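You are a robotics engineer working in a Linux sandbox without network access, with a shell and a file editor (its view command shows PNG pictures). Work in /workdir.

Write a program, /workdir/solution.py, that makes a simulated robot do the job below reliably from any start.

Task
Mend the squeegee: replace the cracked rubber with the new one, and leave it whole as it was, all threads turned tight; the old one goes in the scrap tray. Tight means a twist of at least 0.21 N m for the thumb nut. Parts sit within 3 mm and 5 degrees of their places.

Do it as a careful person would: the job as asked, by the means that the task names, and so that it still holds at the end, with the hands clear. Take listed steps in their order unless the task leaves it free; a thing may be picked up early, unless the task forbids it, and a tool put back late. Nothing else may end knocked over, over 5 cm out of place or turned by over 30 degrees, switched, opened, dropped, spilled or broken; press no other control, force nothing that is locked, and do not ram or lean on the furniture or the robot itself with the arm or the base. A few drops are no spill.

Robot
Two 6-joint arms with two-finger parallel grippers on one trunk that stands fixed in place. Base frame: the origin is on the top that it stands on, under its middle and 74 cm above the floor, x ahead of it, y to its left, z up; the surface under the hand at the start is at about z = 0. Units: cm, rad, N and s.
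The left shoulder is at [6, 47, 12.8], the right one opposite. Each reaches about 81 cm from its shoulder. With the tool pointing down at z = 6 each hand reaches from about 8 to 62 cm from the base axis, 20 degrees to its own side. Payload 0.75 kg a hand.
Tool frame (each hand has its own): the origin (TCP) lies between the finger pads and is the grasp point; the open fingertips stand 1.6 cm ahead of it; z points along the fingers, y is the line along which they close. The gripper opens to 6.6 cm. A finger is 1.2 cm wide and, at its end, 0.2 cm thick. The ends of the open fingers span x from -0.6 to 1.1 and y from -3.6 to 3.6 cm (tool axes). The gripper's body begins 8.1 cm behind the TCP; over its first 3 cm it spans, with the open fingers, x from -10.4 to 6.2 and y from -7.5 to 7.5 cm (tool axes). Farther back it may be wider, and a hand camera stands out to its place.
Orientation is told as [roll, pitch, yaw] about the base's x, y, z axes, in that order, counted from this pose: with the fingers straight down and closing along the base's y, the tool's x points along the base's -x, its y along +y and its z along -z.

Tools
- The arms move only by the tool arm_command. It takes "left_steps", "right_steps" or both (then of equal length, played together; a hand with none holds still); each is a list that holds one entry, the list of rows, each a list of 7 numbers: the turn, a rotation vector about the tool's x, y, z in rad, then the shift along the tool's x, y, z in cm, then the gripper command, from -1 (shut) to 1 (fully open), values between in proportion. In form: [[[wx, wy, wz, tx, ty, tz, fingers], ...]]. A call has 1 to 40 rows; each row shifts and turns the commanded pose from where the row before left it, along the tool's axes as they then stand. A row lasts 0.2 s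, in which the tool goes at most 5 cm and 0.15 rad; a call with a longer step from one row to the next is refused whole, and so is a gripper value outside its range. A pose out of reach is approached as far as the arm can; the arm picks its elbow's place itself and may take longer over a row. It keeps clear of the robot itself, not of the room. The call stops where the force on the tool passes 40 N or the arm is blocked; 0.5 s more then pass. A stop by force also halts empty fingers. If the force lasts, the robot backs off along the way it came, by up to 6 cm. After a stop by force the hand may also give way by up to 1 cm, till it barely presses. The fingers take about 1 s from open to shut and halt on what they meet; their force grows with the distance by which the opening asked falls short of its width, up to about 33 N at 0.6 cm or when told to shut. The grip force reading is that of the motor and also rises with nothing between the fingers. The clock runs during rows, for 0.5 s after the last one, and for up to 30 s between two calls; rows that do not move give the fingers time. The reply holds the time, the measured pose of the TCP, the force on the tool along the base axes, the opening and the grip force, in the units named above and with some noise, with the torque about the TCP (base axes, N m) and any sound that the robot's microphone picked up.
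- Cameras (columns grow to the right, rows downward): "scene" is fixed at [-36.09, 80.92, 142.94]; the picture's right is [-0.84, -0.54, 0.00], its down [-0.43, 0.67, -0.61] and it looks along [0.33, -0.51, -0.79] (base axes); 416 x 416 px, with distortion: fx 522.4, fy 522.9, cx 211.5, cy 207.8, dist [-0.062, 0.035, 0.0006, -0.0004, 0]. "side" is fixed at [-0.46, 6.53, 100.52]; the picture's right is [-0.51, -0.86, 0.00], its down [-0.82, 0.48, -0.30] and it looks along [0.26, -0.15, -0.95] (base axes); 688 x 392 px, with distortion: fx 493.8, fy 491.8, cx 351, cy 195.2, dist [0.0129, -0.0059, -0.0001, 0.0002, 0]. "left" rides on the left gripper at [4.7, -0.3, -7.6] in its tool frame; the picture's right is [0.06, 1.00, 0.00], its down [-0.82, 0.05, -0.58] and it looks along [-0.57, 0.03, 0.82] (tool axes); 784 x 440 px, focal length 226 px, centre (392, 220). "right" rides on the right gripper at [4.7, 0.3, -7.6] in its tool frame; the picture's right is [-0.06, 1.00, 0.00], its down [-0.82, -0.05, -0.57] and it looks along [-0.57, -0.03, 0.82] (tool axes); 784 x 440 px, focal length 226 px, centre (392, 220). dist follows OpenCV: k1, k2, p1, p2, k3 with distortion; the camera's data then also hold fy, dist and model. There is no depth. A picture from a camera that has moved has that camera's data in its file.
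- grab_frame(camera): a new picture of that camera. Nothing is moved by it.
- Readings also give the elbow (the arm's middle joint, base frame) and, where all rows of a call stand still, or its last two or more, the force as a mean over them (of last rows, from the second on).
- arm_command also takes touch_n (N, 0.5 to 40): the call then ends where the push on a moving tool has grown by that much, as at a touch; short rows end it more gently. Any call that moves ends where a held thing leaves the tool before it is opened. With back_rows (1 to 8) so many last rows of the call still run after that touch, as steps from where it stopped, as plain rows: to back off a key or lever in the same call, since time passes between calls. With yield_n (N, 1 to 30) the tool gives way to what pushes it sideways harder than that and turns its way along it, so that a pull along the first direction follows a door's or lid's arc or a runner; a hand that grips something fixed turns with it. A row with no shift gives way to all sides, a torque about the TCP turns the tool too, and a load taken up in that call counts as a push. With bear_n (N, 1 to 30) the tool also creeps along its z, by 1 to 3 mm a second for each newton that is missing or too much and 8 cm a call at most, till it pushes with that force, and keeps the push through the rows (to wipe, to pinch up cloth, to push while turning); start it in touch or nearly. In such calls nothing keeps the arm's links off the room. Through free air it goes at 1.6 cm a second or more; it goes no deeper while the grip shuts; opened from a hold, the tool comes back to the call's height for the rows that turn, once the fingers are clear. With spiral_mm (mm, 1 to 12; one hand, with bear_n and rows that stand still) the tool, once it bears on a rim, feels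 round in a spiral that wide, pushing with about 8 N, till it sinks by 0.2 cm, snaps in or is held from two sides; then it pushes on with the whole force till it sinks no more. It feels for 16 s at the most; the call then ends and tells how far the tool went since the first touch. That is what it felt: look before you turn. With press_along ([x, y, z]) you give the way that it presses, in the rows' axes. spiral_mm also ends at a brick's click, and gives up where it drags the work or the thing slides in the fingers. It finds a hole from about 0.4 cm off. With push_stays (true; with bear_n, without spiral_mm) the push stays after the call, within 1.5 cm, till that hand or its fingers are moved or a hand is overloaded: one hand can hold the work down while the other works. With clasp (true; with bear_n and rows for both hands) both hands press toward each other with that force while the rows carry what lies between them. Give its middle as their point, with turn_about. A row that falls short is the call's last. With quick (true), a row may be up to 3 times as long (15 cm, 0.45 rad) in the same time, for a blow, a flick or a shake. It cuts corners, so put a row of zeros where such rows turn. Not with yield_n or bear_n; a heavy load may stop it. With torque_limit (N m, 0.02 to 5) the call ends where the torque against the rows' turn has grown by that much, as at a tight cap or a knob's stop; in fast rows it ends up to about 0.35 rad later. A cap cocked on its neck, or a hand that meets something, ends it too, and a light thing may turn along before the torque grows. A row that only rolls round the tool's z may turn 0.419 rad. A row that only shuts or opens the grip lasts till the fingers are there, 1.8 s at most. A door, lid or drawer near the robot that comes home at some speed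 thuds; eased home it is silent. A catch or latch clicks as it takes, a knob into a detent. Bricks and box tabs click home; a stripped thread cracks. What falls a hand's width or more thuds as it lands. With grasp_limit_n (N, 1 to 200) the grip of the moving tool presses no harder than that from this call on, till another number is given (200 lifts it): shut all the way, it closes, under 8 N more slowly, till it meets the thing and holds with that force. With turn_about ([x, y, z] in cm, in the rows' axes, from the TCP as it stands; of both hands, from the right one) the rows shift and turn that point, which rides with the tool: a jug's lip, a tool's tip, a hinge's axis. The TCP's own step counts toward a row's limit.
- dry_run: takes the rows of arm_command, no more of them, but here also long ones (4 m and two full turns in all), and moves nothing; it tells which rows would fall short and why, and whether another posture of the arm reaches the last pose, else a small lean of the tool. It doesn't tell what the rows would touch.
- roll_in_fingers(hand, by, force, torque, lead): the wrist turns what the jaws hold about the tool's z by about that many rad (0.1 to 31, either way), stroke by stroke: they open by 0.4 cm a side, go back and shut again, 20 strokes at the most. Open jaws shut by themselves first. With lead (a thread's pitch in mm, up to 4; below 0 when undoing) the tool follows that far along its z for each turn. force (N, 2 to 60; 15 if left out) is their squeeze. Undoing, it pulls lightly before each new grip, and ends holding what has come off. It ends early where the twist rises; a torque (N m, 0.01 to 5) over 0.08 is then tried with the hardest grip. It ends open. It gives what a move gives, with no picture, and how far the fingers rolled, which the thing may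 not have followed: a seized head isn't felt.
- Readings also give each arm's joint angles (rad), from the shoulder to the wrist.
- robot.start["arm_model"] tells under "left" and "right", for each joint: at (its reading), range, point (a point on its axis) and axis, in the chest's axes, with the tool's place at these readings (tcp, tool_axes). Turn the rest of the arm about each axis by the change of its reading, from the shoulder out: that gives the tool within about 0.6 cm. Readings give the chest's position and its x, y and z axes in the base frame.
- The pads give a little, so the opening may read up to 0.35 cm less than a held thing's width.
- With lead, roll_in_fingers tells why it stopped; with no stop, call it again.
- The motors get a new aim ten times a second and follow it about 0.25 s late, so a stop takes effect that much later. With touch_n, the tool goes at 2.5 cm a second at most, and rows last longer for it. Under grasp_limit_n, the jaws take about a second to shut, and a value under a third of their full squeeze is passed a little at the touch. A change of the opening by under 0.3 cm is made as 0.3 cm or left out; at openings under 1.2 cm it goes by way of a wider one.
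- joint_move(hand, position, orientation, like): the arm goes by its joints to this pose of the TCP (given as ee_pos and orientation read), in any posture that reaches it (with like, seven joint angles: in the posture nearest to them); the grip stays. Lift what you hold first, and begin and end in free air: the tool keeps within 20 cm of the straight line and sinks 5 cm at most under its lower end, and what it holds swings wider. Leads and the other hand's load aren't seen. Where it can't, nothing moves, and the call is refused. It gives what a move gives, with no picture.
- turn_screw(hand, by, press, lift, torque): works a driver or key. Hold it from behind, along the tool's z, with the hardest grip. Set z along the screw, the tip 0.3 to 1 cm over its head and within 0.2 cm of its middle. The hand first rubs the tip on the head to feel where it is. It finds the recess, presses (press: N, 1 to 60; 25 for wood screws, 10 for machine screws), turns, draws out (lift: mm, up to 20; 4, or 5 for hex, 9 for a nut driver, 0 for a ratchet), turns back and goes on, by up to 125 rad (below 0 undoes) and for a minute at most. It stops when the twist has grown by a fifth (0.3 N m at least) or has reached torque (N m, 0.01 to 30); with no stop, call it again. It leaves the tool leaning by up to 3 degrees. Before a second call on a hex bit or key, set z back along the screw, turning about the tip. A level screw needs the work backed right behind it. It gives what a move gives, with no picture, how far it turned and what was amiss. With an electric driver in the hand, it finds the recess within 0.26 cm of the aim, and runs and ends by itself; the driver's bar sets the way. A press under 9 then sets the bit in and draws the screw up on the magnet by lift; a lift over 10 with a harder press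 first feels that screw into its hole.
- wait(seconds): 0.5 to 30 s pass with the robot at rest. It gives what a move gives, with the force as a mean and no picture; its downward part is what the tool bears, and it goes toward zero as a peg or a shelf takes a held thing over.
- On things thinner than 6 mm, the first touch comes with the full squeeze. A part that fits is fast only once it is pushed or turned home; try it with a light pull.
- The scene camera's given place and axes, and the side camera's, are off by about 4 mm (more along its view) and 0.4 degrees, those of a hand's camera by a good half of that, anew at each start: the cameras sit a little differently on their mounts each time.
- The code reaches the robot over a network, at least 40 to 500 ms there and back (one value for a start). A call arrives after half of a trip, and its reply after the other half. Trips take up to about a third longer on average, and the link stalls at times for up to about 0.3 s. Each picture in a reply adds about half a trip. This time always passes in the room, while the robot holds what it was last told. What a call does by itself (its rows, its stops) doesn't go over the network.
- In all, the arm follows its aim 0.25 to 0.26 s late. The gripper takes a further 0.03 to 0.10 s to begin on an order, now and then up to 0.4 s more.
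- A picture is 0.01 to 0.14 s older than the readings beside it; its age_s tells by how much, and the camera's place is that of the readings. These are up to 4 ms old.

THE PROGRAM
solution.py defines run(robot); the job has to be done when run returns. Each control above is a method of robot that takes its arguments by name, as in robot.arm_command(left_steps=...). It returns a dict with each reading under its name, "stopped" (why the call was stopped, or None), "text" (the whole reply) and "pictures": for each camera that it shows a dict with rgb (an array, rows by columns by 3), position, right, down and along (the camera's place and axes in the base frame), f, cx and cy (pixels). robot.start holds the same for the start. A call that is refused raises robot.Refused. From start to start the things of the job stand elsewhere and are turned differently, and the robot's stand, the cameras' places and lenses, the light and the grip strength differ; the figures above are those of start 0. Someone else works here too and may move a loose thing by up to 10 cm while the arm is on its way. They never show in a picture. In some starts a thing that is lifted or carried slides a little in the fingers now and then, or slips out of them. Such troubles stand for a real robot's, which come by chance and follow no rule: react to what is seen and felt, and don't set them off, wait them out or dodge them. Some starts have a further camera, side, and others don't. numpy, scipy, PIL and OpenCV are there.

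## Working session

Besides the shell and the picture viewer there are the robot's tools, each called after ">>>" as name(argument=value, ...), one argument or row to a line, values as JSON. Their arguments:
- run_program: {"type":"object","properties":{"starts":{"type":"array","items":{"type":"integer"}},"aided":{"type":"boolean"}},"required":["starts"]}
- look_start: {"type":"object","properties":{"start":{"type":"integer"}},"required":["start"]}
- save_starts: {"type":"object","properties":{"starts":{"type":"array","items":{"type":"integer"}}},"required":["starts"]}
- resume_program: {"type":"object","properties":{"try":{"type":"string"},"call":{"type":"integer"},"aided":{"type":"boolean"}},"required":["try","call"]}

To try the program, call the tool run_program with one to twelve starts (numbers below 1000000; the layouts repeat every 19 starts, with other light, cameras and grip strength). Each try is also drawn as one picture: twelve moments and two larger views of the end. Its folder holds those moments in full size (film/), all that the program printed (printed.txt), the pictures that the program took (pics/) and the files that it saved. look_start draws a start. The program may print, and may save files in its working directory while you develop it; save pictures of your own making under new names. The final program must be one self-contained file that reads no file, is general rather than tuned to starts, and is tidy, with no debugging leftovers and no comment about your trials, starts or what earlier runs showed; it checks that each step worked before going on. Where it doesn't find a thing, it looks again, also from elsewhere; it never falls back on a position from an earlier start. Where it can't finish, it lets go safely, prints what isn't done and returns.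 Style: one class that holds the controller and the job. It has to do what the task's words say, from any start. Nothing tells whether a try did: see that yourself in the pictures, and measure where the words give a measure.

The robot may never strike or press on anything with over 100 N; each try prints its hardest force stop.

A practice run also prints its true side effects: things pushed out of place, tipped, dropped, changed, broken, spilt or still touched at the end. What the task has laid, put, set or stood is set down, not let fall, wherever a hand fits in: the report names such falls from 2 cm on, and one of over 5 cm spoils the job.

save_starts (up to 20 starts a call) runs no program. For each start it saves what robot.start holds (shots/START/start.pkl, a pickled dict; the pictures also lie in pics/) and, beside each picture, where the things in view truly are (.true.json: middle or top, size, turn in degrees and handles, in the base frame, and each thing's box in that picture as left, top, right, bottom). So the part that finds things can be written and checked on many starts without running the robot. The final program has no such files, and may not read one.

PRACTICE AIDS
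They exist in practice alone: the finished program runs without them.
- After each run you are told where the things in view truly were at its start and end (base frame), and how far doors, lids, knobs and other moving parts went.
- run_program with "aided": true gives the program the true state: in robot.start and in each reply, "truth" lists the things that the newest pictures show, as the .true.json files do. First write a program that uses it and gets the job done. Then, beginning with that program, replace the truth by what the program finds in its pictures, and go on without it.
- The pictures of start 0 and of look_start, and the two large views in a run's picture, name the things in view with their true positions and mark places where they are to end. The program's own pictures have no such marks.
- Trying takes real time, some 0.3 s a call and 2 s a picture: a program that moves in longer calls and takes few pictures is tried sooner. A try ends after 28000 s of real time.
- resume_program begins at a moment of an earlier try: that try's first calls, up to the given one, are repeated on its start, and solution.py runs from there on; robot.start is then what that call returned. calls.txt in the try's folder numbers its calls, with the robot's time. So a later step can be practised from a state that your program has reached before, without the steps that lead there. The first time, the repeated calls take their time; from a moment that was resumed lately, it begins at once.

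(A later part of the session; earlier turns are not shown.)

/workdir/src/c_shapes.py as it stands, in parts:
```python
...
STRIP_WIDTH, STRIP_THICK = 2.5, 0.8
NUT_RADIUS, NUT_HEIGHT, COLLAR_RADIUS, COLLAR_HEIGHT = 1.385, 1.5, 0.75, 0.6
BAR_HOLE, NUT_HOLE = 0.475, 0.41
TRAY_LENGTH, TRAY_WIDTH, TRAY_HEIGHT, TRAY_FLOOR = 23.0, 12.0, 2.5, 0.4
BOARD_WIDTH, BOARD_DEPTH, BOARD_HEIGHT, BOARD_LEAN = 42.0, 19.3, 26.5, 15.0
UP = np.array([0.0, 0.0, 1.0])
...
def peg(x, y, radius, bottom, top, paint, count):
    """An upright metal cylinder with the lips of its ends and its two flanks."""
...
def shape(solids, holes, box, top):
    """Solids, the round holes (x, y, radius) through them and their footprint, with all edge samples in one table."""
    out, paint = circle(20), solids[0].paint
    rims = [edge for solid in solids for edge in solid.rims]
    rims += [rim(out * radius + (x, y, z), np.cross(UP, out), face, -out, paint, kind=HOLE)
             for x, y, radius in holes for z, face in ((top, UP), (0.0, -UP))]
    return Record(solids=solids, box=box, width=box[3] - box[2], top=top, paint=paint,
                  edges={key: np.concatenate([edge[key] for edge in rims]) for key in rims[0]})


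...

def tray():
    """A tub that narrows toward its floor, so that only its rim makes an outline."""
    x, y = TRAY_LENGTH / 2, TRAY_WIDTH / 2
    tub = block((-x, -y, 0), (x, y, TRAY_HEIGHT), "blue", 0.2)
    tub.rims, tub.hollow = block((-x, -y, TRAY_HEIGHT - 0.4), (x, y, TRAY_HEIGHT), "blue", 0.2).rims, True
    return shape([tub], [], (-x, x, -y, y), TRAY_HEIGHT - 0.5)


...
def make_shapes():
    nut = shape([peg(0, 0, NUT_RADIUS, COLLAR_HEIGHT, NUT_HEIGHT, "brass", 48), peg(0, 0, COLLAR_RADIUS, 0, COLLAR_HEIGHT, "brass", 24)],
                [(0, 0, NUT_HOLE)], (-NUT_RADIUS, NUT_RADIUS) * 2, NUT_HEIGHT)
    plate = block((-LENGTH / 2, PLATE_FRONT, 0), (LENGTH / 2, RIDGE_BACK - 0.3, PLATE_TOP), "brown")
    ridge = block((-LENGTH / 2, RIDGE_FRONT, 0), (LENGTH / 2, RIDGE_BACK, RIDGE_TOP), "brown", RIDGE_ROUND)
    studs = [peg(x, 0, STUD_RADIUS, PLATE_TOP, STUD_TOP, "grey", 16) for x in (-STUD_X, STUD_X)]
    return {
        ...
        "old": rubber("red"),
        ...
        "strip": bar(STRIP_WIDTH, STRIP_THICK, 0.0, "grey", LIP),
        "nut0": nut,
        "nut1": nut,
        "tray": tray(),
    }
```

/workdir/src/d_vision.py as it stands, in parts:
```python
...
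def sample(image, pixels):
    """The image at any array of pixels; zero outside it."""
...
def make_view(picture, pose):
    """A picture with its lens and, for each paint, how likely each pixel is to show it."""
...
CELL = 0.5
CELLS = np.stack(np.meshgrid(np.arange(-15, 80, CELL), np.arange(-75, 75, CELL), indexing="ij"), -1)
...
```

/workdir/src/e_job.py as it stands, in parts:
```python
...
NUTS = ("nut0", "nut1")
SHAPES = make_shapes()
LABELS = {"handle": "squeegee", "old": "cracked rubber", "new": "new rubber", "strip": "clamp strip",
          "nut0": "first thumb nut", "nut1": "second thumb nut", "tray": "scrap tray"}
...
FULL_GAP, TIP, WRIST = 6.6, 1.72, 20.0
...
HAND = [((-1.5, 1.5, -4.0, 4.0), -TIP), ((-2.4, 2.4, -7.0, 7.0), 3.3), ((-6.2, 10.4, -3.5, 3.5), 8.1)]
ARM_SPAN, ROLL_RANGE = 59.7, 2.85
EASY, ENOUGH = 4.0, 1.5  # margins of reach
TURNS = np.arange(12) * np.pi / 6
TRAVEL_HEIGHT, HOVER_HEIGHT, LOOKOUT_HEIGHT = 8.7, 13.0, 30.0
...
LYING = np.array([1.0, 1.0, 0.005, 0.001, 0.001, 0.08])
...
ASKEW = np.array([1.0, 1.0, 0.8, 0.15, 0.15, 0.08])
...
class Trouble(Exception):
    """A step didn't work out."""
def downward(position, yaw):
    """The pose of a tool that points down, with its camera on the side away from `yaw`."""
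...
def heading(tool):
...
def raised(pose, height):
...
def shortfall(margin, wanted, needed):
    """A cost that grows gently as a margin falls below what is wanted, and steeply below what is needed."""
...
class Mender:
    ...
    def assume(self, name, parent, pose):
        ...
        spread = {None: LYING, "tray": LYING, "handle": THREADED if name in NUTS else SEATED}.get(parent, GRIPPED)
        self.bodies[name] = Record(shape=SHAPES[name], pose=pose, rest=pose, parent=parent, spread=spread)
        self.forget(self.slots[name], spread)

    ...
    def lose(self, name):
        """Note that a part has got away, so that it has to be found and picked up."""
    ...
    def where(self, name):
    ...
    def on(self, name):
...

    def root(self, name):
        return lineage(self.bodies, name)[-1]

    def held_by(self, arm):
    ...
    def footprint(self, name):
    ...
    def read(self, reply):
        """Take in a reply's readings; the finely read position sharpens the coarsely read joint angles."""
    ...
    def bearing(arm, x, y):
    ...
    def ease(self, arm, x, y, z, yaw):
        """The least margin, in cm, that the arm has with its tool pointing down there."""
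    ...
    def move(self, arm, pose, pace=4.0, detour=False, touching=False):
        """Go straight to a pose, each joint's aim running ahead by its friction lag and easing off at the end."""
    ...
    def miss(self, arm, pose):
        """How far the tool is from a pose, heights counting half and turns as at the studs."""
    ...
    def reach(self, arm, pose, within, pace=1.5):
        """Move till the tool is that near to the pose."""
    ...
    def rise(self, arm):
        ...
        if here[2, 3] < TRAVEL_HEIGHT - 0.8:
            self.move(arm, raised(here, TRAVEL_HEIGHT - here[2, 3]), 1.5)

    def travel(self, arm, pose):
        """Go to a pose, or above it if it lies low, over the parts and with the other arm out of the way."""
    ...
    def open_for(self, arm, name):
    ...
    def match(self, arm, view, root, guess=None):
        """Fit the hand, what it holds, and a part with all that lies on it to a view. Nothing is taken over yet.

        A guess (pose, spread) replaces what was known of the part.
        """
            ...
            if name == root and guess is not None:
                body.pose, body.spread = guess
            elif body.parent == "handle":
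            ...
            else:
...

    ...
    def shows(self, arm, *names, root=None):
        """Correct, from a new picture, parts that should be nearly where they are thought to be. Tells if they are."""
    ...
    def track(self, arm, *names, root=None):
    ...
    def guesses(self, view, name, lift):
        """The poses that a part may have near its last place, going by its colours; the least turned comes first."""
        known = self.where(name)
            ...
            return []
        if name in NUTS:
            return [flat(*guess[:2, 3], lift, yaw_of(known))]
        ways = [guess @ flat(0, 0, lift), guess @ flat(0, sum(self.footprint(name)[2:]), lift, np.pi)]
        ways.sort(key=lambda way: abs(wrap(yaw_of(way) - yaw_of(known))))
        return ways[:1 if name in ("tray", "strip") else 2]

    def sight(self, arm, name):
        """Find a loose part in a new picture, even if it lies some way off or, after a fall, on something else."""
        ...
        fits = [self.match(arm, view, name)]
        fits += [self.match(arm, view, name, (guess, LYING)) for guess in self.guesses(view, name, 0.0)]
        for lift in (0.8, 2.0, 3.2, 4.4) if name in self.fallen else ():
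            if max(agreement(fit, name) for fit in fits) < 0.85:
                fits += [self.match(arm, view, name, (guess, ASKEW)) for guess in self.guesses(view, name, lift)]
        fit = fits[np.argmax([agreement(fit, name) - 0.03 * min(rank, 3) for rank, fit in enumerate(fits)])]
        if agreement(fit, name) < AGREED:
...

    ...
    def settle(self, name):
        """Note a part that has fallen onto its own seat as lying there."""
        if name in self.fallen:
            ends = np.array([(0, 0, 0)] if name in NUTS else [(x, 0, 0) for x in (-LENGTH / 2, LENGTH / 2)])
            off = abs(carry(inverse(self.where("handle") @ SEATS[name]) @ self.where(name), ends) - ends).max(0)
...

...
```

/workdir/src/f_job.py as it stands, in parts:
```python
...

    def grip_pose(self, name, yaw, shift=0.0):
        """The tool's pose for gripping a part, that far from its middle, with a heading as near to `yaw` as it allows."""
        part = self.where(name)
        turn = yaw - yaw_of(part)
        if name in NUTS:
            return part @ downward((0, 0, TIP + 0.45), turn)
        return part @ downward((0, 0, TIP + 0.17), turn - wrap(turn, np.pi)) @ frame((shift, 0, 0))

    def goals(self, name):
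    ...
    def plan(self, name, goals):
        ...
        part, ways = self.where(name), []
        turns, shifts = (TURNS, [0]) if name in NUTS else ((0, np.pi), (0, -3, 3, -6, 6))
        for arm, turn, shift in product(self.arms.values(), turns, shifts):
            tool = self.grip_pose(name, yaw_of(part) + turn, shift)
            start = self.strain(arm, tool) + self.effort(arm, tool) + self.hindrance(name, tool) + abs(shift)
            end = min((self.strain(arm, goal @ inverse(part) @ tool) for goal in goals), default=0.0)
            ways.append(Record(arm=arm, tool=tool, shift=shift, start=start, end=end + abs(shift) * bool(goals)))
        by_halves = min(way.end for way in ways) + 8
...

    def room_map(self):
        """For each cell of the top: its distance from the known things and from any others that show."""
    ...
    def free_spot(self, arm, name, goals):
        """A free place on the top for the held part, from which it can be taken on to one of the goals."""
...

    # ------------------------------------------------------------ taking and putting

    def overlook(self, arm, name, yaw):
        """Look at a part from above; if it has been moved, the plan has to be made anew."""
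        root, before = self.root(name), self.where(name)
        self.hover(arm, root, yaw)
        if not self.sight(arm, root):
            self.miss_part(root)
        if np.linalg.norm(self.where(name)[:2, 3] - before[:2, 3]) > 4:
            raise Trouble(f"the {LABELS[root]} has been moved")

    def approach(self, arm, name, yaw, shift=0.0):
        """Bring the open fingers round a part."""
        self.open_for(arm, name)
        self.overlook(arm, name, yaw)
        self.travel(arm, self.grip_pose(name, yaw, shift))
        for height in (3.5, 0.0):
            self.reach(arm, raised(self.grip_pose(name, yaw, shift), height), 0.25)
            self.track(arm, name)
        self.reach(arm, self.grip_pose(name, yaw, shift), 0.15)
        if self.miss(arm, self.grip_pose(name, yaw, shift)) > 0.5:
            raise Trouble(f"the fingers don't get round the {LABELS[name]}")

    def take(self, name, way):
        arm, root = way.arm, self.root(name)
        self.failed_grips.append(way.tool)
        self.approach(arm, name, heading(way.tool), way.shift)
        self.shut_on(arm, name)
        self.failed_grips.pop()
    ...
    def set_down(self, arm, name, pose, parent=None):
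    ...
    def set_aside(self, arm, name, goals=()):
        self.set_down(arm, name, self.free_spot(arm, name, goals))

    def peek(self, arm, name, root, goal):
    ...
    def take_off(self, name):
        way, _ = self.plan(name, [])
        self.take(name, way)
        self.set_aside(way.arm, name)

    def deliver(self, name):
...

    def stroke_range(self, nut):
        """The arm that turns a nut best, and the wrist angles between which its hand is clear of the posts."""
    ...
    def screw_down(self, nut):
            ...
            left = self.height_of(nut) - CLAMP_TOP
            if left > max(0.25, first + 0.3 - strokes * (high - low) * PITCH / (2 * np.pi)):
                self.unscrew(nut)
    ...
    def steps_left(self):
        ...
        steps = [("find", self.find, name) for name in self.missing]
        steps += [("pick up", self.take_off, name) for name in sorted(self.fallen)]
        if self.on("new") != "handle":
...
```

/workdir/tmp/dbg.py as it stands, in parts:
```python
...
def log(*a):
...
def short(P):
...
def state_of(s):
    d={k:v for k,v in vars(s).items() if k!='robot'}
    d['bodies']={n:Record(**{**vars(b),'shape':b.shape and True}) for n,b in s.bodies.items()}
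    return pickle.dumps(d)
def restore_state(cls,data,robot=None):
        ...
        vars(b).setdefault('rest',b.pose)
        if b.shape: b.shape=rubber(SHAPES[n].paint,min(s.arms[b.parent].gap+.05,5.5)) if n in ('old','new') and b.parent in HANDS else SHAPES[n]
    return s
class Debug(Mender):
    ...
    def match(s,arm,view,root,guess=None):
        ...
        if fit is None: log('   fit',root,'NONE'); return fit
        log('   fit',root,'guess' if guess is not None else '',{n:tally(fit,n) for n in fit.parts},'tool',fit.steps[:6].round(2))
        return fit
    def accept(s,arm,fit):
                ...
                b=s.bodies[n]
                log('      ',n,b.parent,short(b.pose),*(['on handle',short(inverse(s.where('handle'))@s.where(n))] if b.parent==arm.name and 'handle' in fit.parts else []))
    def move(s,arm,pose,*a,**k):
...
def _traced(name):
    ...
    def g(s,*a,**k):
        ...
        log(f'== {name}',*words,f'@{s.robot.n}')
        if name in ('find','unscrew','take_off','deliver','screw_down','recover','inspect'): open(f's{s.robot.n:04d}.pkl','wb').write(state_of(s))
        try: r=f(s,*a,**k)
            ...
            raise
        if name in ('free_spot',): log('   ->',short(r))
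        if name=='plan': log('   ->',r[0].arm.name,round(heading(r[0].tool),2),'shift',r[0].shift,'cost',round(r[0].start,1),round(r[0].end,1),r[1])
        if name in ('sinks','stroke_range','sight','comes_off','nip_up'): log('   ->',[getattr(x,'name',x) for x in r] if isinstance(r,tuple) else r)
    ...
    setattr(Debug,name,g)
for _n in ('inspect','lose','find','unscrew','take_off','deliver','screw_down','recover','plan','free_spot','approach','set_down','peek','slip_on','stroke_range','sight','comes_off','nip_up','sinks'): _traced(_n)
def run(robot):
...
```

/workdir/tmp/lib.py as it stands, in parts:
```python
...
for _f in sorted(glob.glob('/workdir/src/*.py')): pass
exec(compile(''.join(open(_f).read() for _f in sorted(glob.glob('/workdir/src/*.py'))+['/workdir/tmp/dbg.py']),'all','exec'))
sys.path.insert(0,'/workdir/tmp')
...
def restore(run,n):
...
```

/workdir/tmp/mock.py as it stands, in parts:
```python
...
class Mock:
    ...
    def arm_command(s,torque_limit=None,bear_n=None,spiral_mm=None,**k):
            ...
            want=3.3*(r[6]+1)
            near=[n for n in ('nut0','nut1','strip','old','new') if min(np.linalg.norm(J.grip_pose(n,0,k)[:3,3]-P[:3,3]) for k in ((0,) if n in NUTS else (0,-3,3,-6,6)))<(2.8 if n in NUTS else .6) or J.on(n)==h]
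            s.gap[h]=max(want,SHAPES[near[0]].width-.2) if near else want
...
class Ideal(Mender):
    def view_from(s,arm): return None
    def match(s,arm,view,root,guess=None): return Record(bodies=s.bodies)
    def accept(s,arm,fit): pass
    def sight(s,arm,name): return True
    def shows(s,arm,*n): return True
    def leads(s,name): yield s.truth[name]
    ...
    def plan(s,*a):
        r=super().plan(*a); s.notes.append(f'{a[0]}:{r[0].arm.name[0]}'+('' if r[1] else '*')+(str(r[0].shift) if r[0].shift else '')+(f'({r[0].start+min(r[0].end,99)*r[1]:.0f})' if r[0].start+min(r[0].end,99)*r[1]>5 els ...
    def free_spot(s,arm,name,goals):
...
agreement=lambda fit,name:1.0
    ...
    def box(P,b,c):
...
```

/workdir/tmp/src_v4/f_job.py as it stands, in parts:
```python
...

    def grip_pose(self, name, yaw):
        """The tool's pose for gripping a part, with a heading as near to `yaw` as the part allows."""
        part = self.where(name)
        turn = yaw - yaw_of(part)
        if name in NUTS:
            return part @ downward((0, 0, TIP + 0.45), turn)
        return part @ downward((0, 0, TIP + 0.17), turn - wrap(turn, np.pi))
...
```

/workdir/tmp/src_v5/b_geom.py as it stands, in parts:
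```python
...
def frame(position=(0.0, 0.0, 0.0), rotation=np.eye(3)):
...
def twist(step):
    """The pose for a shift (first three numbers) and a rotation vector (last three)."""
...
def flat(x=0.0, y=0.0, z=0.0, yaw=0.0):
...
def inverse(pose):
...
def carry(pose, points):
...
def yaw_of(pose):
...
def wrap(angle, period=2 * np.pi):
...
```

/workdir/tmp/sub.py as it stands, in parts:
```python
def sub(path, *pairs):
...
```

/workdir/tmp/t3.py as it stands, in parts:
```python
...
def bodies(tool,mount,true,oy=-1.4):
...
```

View /workdir/tmp/m1.png

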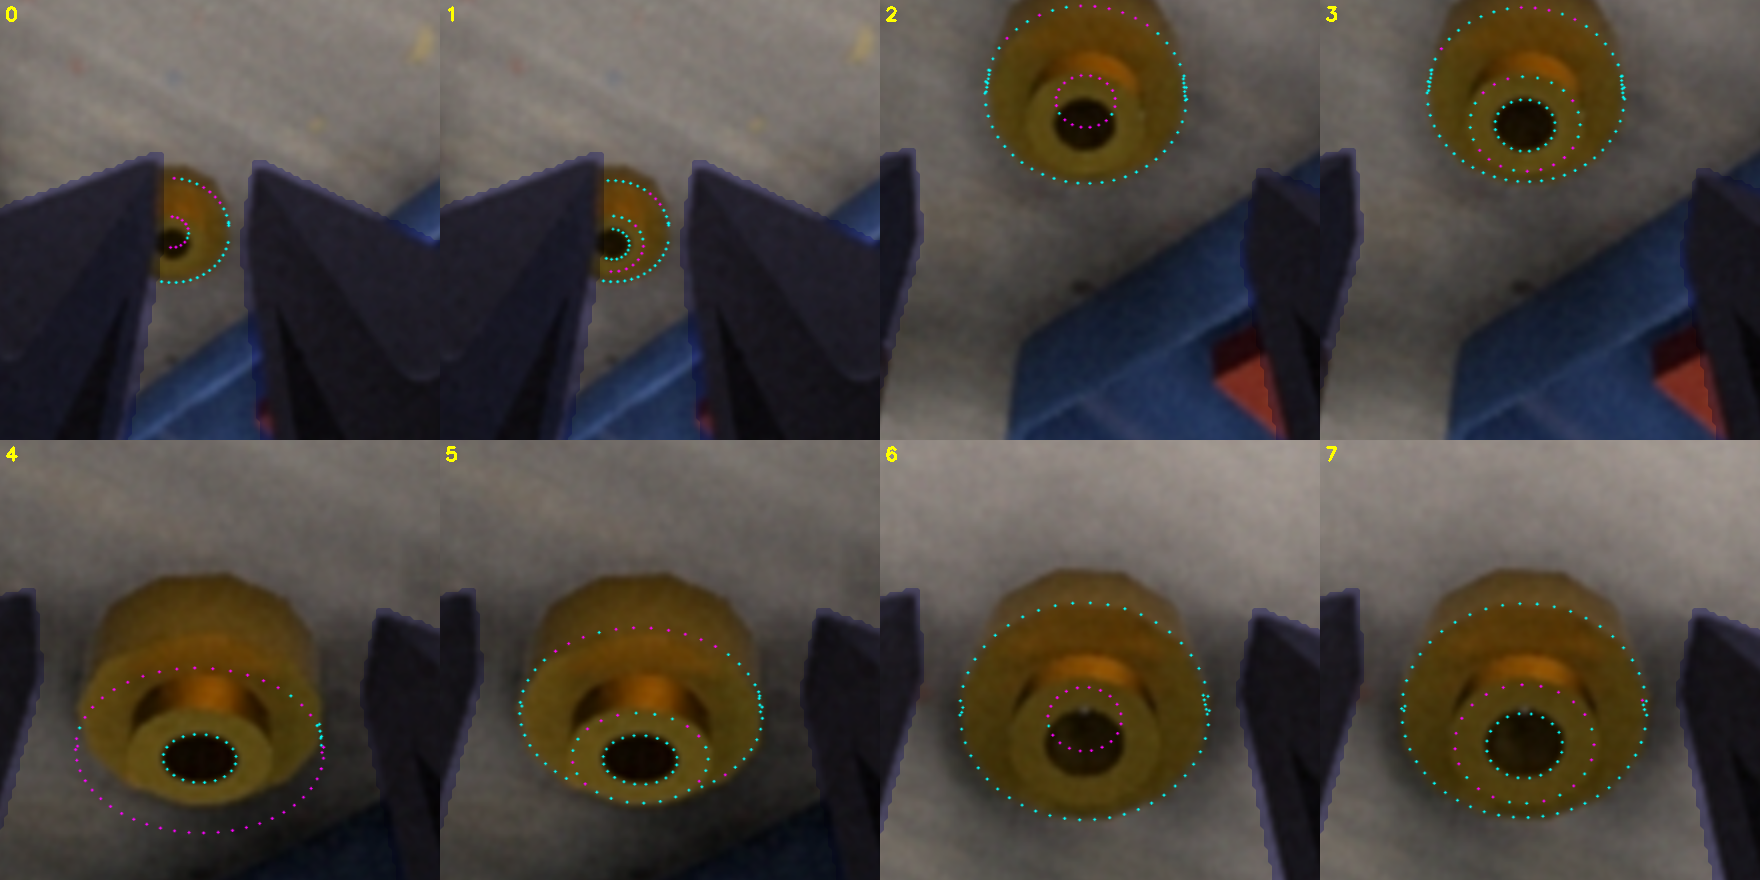

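```bash
cd /workdir; cat > tmp/e.py <<'E'
exec(open('tmp/sub.py').read())
sub('src/c_shapes.py',
('COLLAR_HEIGHT = 1.385, 1.5, 0.75, 0.6','COLLAR_HEIGHT = 1.385, 1.5, 0.81, 0.5'),
('''    return Record(solids=solids, box=box, width=box[3] - box[2], top=top, paint=paint,
''','''    return Record(solids=solids, box=box, width=box[3] - box[2], top=top, paint=paint, round=False, tips=0.17, tipped=0,
'''),
('''def tray():''','''def nut(tipped):
    """A thumb nut on its collar, or tipped by one or two quarter turns, and how high the fingertips stand to grip it."""
    head = peg(0, 0, NUT_RADIUS, COLLAR_HEIGHT, NUT_HEIGHT, "brass", 48)
    made = shape([head, peg(0, 0, COLLAR_RADIUS, 0, COLLAR_HEIGHT, "brass", 24)], [(0, 0, NUT_HOLE)], (-NUT_RADIUS, NUT_RADIUS) * 2, NUT_HEIGHT)
    middle = (COLLAR_HEIGHT + NUT_HEIGHT) / 2
    height = (middle, NUT_RADIUS - 0.03, NUT_HEIGHT - middle)[tipped]
    made.lie = twist(np.array([0, 0, height, 0, tipped * np.pi / 2, 0])) @ frame((0, 0, -middle))
    made.round, made.tips, made.tipped = tipped != 1, max(height - PAD, 0.25), tipped
    for solid in made.solids:
        solid.normals = solid.normals @ made.lie[:3, :3].T
        solid.offsets = solid.offsets + solid.normals @ made.lie[:3, 3]
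    made.edges.update({key: made.edges[key] @ made.lie[:3, :3].T for key in ("along", "face", "other")},
                      point=carry(made.lie, made.edges["point"]))
    return made


def tray():'''),
('''    nut = shape([peg(0, 0, NUT_RADIUS, COLLAR_HEIGHT, NUT_HEIGHT, "brass", 48), peg(0, 0, COLLAR_RADIUS, 0, COLLAR_HEIGHT, "brass", 24)],
                [(0, 0, NUT_HOLE)], (-NUT_RADIUS, NUT_RADIUS) * 2, NUT_HEIGHT)
''',''),
('''        "nut0": nut,
        "nut1": nut,''','''        "nut0": nut(0),
        "nut1": nut(0),'''),
('BAR_HOLE, NUT_HOLE = 0.475, 0.41\n','BAR_HOLE, NUT_HOLE = 0.475, 0.41\nPAD = 0.55  # from the fingertips to where their pads take a nut\n'))
sub('src/e_job.py',
('SHAPES = make_shapes()\n','SHAPES, TIPPED_NUTS = make_shapes(), [nut(tipped) for tipped in range(3)]\n'),
('ARM_SPAN, ROLL_RANGE = 59.7, 2.85\n','''LEANING = twist(np.array([0, 0, TIP - PAD, 0, 0.7, 0])) @ frame((0, 0, PAD - TIP))  # the grip that tips a nut
ARM_SPAN, ROLL_RANGE = 59.7, 2.85
'''),
('''        self.bodies[name] = Record(shape=SHAPES[name], pose=pose, rest=pose, parent=parent, spread=spread)
''','''        form = self.bodies[name].shape if name in NUTS and name in self.bodies else SHAPES[name]
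        self.bodies[name] = Record(shape=form, pose=pose, rest=pose, parent=parent, spread=spread)
'''),
('''    def root(self, name):''','''    def tipped(self, name):
        return self.bodies[name].shape.tipped

    def root(self, name):'''),
('''            self.move(arm, raised(here, TRAVEL_HEIGHT - here[2, 3]), 1.5)''','''            self.move(arm, downward((*here[:2, 3], TRAVEL_HEIGHT), heading(here)), 1.5)'''),
('A guess (pose, spread) replaces','A guess (shape, pose, spread) replaces'),
('body.pose, body.spread = guess','body.shape, body.pose, body.spread = guess'),
('''        if name in NUTS:
            return [flat(*guess[:2, 3], lift, yaw_of(known))]
        ways = [guess @ flat(0, 0, lift), guess @ flat(0, sum(self.footprint(name)[2:]), lift, np.pi)]
        ways.sort(key=lambda way: abs(wrap(yaw_of(way) - yaw_of(known))))
        return ways[:1 if name in ("tray", "strip") else 2]
''','''        if name in NUTS:
            forms = sorted(TIPPED_NUTS, key=lambda form: form.tipped != self.tipped(name))
            return [(form, flat(*guess[:2, 3], lift, yaw_of(known) + turn)) for form in forms for turn in ([0] if form.round else TURNS)]
        ways = [guess @ flat(0, 0, lift), guess @ flat(0, sum(self.footprint(name)[2:]), lift, np.pi)]
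        ways.sort(key=lambda way: abs(wrap(yaw_of(way) - yaw_of(known))))
        return [(SHAPES[name], way) for way in ways[:1 if name in ("tray", "strip") else 2]]
'''),
('"""The poses that a part may have near its last place, going by its colours; the least turned comes first."""','"""The shapes and poses that a part may have near its last place, going by its colours; the least changed come first."""'),
('''        fits += [self.match(arm, view, name, (guess, LYING)) for guess in self.guesses(view, name, 0.0)]
''','''        fits += [self.match(arm, view, name, (*guess, LYING)) for guess in self.guesses(view, name, 0.0)]
'''),
('''                fits += [self.match(arm, view, name, (guess, ASKEW)) for guess in self.guesses(view, name, lift)]
''','''                tried = [self.match(arm, view, name, (*guess, ASKEW)) for guess in self.guesses(view, name, lift)]
                fits += [fit for fit in tried if fit and fit.bodies[name].pose[2, 3] > -0.2]
'''),
('''        if name in self.fallen:
            ends''','''        if name in self.fallen and not self.tipped(name):
            ends'''))
sub('src/f_job.py',
('''    def grip_pose(self, name, yaw, shift=0.0):
        """The tool's pose for gripping a part, that far from its middle, with a heading as near to `yaw` as it allows."""
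        part = self.where(name)
        turn = yaw - yaw_of(part)
        if name in NUTS:
            return part @ downward((0, 0, TIP + 0.45), turn)
        return part @ downward((0, 0, TIP + 0.17), turn - wrap(turn, np.pi)) @ frame((shift, 0, 0))
''','''    def grip_pose(self, name, yaw):
        """The tool's pose for gripping a part in its middle, with a heading as near to `yaw` as it allows."""
        part, form = self.where(name), self.bodies[name].shape
        turn = yaw - yaw_of(part)
        return part @ downward((0, 0, TIP + form.tips), turn if form.round else turn - wrap(turn, np.pi))
'''),
('''        turns, shifts = (TURNS, [0]) if name in NUTS else ((0, np.pi), (0, -3, 3, -6, 6))
''','''        turns, shifts = TURNS if self.bodies[name].shape.round else (0, np.pi), [0] if name in NUTS else (0, -3, 3, -6, 6)
'''),
('''            tool = self.grip_pose(name, yaw_of(part) + turn, shift)
''','''            tool = self.grip_pose(name, yaw_of(part) + turn) @ frame((shift, 0, 0))
'''),
('Record(arm=arm, tool=tool, shift=shift, start=start','Record(arm=arm, tool=tool, start=start'),
('''    # ------------------------------------------------------------ taking and putting
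''','''    def tipping_spot(self, arm):
        """A free place on the top for a nut, with room for the hand to lean both ways across the arm."""
        (x, y), here = CELLS[::2, ::2].transpose(2, 0, 1), self.where(arm.name)
        yaw = self.bearing(arm, x, y) + np.pi / 2
        steps = np.arange(-15, 19, 3.0)[:, None, None]
        xs, ys = x + steps * np.cos(yaw), y + steps * np.sin(yaw)
        room = sample(self.room_map(), np.stack([ys - CELLS[0, 0, 1], xs - CELLS[0, 0, 0]], -1) / CELL).min(0)
        cost = (shortfall(room, 8.0, 5.0) + shortfall(self.ease(arm, xs, ys, TIP, yaw).min(0), 2 * EASY, 1.2)
                + 0.1 * np.hypot(x - here[0, 3], y - here[1, 3]) + np.maximum(12 - xs.min(0), 0))
        cell = np.unravel_index(cost.argmin(), cost.shape)
        return flat(x[cell], y[cell], yaw=yaw[cell])

    # ------------------------------------------------------------ taking and putting
'''),
('''        root, before = self.root(name), self.where(name)
''','''        root, before, tipped = self.root(name), self.where(name), self.tipped(name)
'''),
('''before[:2, 3]) > 4:''','''before[:2, 3]) > 4 or self.tipped(name) != tipped:'''),
('''    def approach(self, arm, name, yaw, shift=0.0):
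        """Bring the open fingers round a part."""
        self.open_for(arm, name)
        self.overlook(arm, name, yaw)
        self.travel(arm, self.grip_pose(name, yaw, shift))
        for height in (3.5, 0.0):
            self.reach(arm, raised(self.grip_pose(name, yaw, shift), height), 0.25)
            self.track(arm, name)
        self.reach(arm, self.grip_pose(name, yaw, shift), 0.15)
        if self.miss(arm, self.grip_pose(name, yaw, shift)) > 0.5:
            raise Trouble(f"the fingers don't get round the {LABELS[name]}")

    def take(self, name, way):
        arm, root = way.arm, self.root(name)
        self.failed_grips.append(way.tool)
        self.approach(arm, name, heading(way.tool), way.shift)
''','''    def approach(self, arm, name, yaw, offset=np.eye(4)):
        """Bring the open fingers round a part, with that offset from the plain grip."""
        self.open_for(arm, name)
        self.overlook(arm, name, yaw)
        self.travel(arm, self.grip_pose(name, yaw) @ offset)
        for height in (3.5, 0.0):
            self.reach(arm, raised(self.grip_pose(name, yaw) @ offset, height), 0.25)
            self.track(arm, name)
        self.reach(arm, self.grip_pose(name, yaw) @ offset, 0.15)
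        if self.miss(arm, self.grip_pose(name, yaw) @ offset) > 0.5:
            raise Trouble(f"the fingers don't get round the {LABELS[name]}")

    def take(self, arm, name, tool):
        root, yaw = self.root(name), heading(tool)
        self.failed_grips.append(tool)
        self.approach(arm, name, yaw, inverse(self.grip_pose(name, yaw)) @ tool)
'''),
('''        if name in NUTS:
            self.bodies[name].pose = self.bodies[name].pose @ flat(yaw''','''        if self.bodies[name].shape.round:
            self.bodies[name].pose = self.bodies[name].pose @ flat(yaw'''),
('''        self.set_down(arm, name, self.free_spot(arm, name, goals))
''','''        needs_room = name in NUTS and (self.tipped(name) or self.bodies[name].pose[2, 2] > -0.9)
        self.set_down(arm, name, self.tipping_spot(arm) if needs_room else self.free_spot(arm, name, goals))
'''),
('''        self.take(name, way)
        self.set_aside(way.arm, name)
''','''        self.take(way.arm, name, way.tool)
        self.set_aside(way.arm, name)
        return way.arm
'''),
('''        self.take(name, way)
        if not direct''','''        self.take(way.arm, name, way.tool)
        if not direct'''),
('''    def stroke_range(self, nut):''','''    def turn_over(self, nut):
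        """Take a toppled nut to where there is room, and tip it back onto its collar by quarter turns."""
        arm = self.take_off(nut)
        while self.tipped(nut):
            spot = self.where(nut)
            self.take(arm, nut, self.grip_pose(nut, yaw_of(spot)) @ LEANING)
            held, next_form = self.bodies[nut], TIPPED_NUTS[self.tipped(nut) - 1]
            held.pose = held.rest = held.pose @ held.shape.lie @ inverse(next_form.lie)
            held.shape = next_form
            self.set_down(arm, nut, spot)
        self.overlook(arm, nut, heading(self.where(arm.name)))

    def stroke_range(self, nut):'''),
('''            if left > max(0.25,''','''            if left < -0.3:
                self.lose(nut)
                raise Trouble(f"the {LABELS[nut]} is upside down")
            if left > max(0.25,'''),
('''        steps += [("pick up",''','''        steps += [("turn over", self.turn_over, nut) for nut in NUTS if self.tipped(nut)]
        steps += [("pick up",'''))
sub('tmp/dbg.py',
("'shape':b.shape and True}","'shape':b.shape and 1+b.shape.tipped}"),
("        if b.shape: b.shape=","        if n in NUTS: b.shape=TIPPED_NUTS[int(b.shape)-1]\n        elif b.shape: b.shape="),
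("'shift',r[0].shift,",""),
("log('   fit',root,'guess' if guess is not None else ''","if root in NUTS and guess is not None and guess[0].tipped and agreement(fit,root)<.7: return fit\n        log('   fit',root,f'guess{guess[0].tipped}' if guess is not None else ''"),
("log('      ',n,b.parent,short(b.pose)","log('      ',n+'~'*b.shape.tipped,b.parent,short(b.pose)"),
("('find','unscrew',","('find','turn_over','unscrew',"),("('inspect','lose',","('inspect','turn_over','tipping_spot','lose',"),("in ('free_spot',)","in ('free_spot','tipping_spot')"))
sub('tmp/mock.py',("(str(r[0].shift) if r[0].shift else '')","''"),("J.grip_pose(n,0,k)[:3,3]","(J.grip_pose(n,0)@frame((k,0,0)))[:3,3]"),("    def sight(s,arm,name): return True","    def sight(s,arm,name): arm.knows.add(name); return True"),("def shows(s,arm,*n)","def shows(s,arm,*n,root=None)"),
("def view_from(s,arm): return None","def view_from(s,arm): return make_view(s.robot.start['pictures'][arm.name],s.where(arm.name)@arm.mount) if s.held_by(arm) in ('old','new','strip','nut0','nut1') else None"))
E
python tmp/e.py; grep -n "def nut\|for nut in\|nut(" src/*.py | head -20
cat > tmp/cls.py <<'E'
exec(open('/workdir/tmp/lib.py').read())
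import re
from multiprocessing import Pool
def one(a):
    run,nut,n,tilt=a
    s,arm,v=restore(run,n)
    if s.on(nut) is not None: return ''
    t=time.time(); best={}
    for form,p in s.guesses(v,nut,0.0):
        f=s.match(arm,v,nut,(form,p,LYING)); best[form.tipped]=max(best.get(form.tipped,0),agreement(f,nut))
    return f'{run} {n} {nut} true {tilt} '+' '.join(f'{k}:{best[k]:.2f}' for k in sorted(best))+f' t{time.time()-t:.1f}'
jobs=[]
for run in sys.argv[1:]:
    L=open(f'/workdir/runs/{run}/log.txt').read()
    for nut,n,body in re.findall(r'== sight \w+ (nut\d) @\d+\n#(\d+) grab \w+\n((?:      TRUE.*\n)*)',L):
        jobs.append((run,nut,n,[l.split()[-3] for l in body.split('\n') if 'thumb' in l]))
for r in Pool(2).map(one,jobs): print(r)
E
OMP_NUM_THREADS=1 python tmp/cls.py $(cd runs; ls -d 026*)
```

```text
src/c_shapes.py:93:def nut(tipped):
src/c_shapes.py:134:        "nut0": nut(0),
src/c_shapes.py:135:        "nut1": nut(0),
src/e_job.py:7:SHAPES, TIPPED_NUTS = make_shapes(), [nut(tipped) for tipped in range(3)]
src/f_job.py:404:        steps += [("turn over", self.turn_over, nut) for nut in NUTS if self.tipped(nut)]
src/f_job.py:407:            steps += [("unscrew", self.unscrew, nut) for nut in NUTS if self.on(nut) == "handle"]
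src/f_job.py:415:        steps += [("tighten again", self.screw_down, nut) for nut in NUTS if self.tightenings[nut] < 2]
026_start100 327 nut0 true ['0', '0'] 0:1.00 1:0.83 2:0.73 t0.2
026_start100 446 nut1 true ['0', '0'] 0:1.00 1:0.68 2:0.72 t0.2
026_start100 453 nut1 true ['0', '0'] 0:1.00 1:0.59 2:0.57 t0.2
026_start100 456 nut1 true ['0', '0'] 0:0.96 1:0.65 2:0.76 t0.2
026_start101 301 nut0 true ['0', '0'] 0:0.90 1:0.62 2:0.66 t0.2
026_start101 413 nut1 true ['0', '0'] 0:1.00 1:0.67 2:0.72 t0.2
026_start102 328 nut0 true ['0', '0'] 0:0.99 1:0.64 2:0.65 t0.2
026_start102 438 nut1 true ['0', '0'] 0:1.00 1:0.58 2:0.72 t0.2
026_start102 449 nut1 true ['0', '180'] 0:0.93 1:0.54 2:0.87 t0.2
026_start102 452 nut1 true ['0', '180'] 0:0.85 1:0.60 2:0.88 t0.2
026_start102 474 nut1 true [] 0:0.85 1:0.66 2:0.88 t0.2
026_start105 422 nut0 true ['0', '0'] 0:1.00 1:0.58 2:0.69 t0.2
026_start105 555 nut1 true ['0', '0'] 0:1.00 1:0.56 2:0.72 t0.2
026_start106 302 nut0 true ['0', '0'] 0:1.00 1:0.57 2:0.72 t0.2
026_start106 412 nut1 true ['0', '0'] 0:1.00 1:0.63 2:0.71 t0.2
026_start107 386 nut0 true ['0', '0'] 0:1.00 1:0.58 2:0.72 t0.2
026_start107 500 nut1 true ['0', '0'] 0:1.00 1:0.62 2:0.72 t0.2
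026_start108 320 nut0 true ['0', '0'] 0:1.00 1:0.72 2:0.71 t0.2
026_start108 430 nut1 true ['0', '0'] 0:1.00 1:0.62 2:0.71 t0.2
026_start109 393 nut0 true ['0', '0'] 0:0.89 1:0.60 2:0.65 t0.2
026_start109 507 nut1 true ['0', '0'] 0:1.00 1:0.53 2:0.71 t0.2
026_start110 327 nut0 true ['0', '0'] 0:0.97 1:0.63 2:0.65 t0.2
026_start110 445 nut1 true ['0', '0'] 0:0.97 1:0.66 2:0.67 t0.2
026_start111 427 nut0 true ['0', '0'] 0:1.00 1:0.67 2:0.67 t0.2
026_start111 537 nut1 true ['0', '0'] 0:0.95 1:0.80 2:0.71 t0.2
026_start116 420 nut0 true ['0', '0'] 0:0.95 1:0.62 2:0.77 t0.2
026_start116 529 nut1 true ['0', '0'] 0:1.00 1:0.71 2:0.72 t0.2
026_start118 371 nut0 true ['0', '0'] 0:1.00 1:0.65 2:0.71 t0.2
026_start118 382 nut0 true ['180', '0'] 0:0.65 1:0.76 2:0.82 t0.2
026_start118 385 nut0 true ['180', '0'] 0:0.69 1:0.64 2:0.89 t0.2
026_start118 408 nut0 true ['180', '0'] 0:0.74 1:0.63 2:0.82 t0.2
026_start118 422 nut0 true [] 0:0.81 1:0.74 2:0.87 t0.2
026_start118 425 nut0 true [] 0:0.72 1:0.63 2:0.80 t0.2
026_start118 447 nut0 true ['180', '0'] 0:0.76 1:0.66 2:0.81 t0.2
026_start118 599 nut1 true ['180', '0'] 0:1.00 1:0.59 2:0.65 t0.2
```

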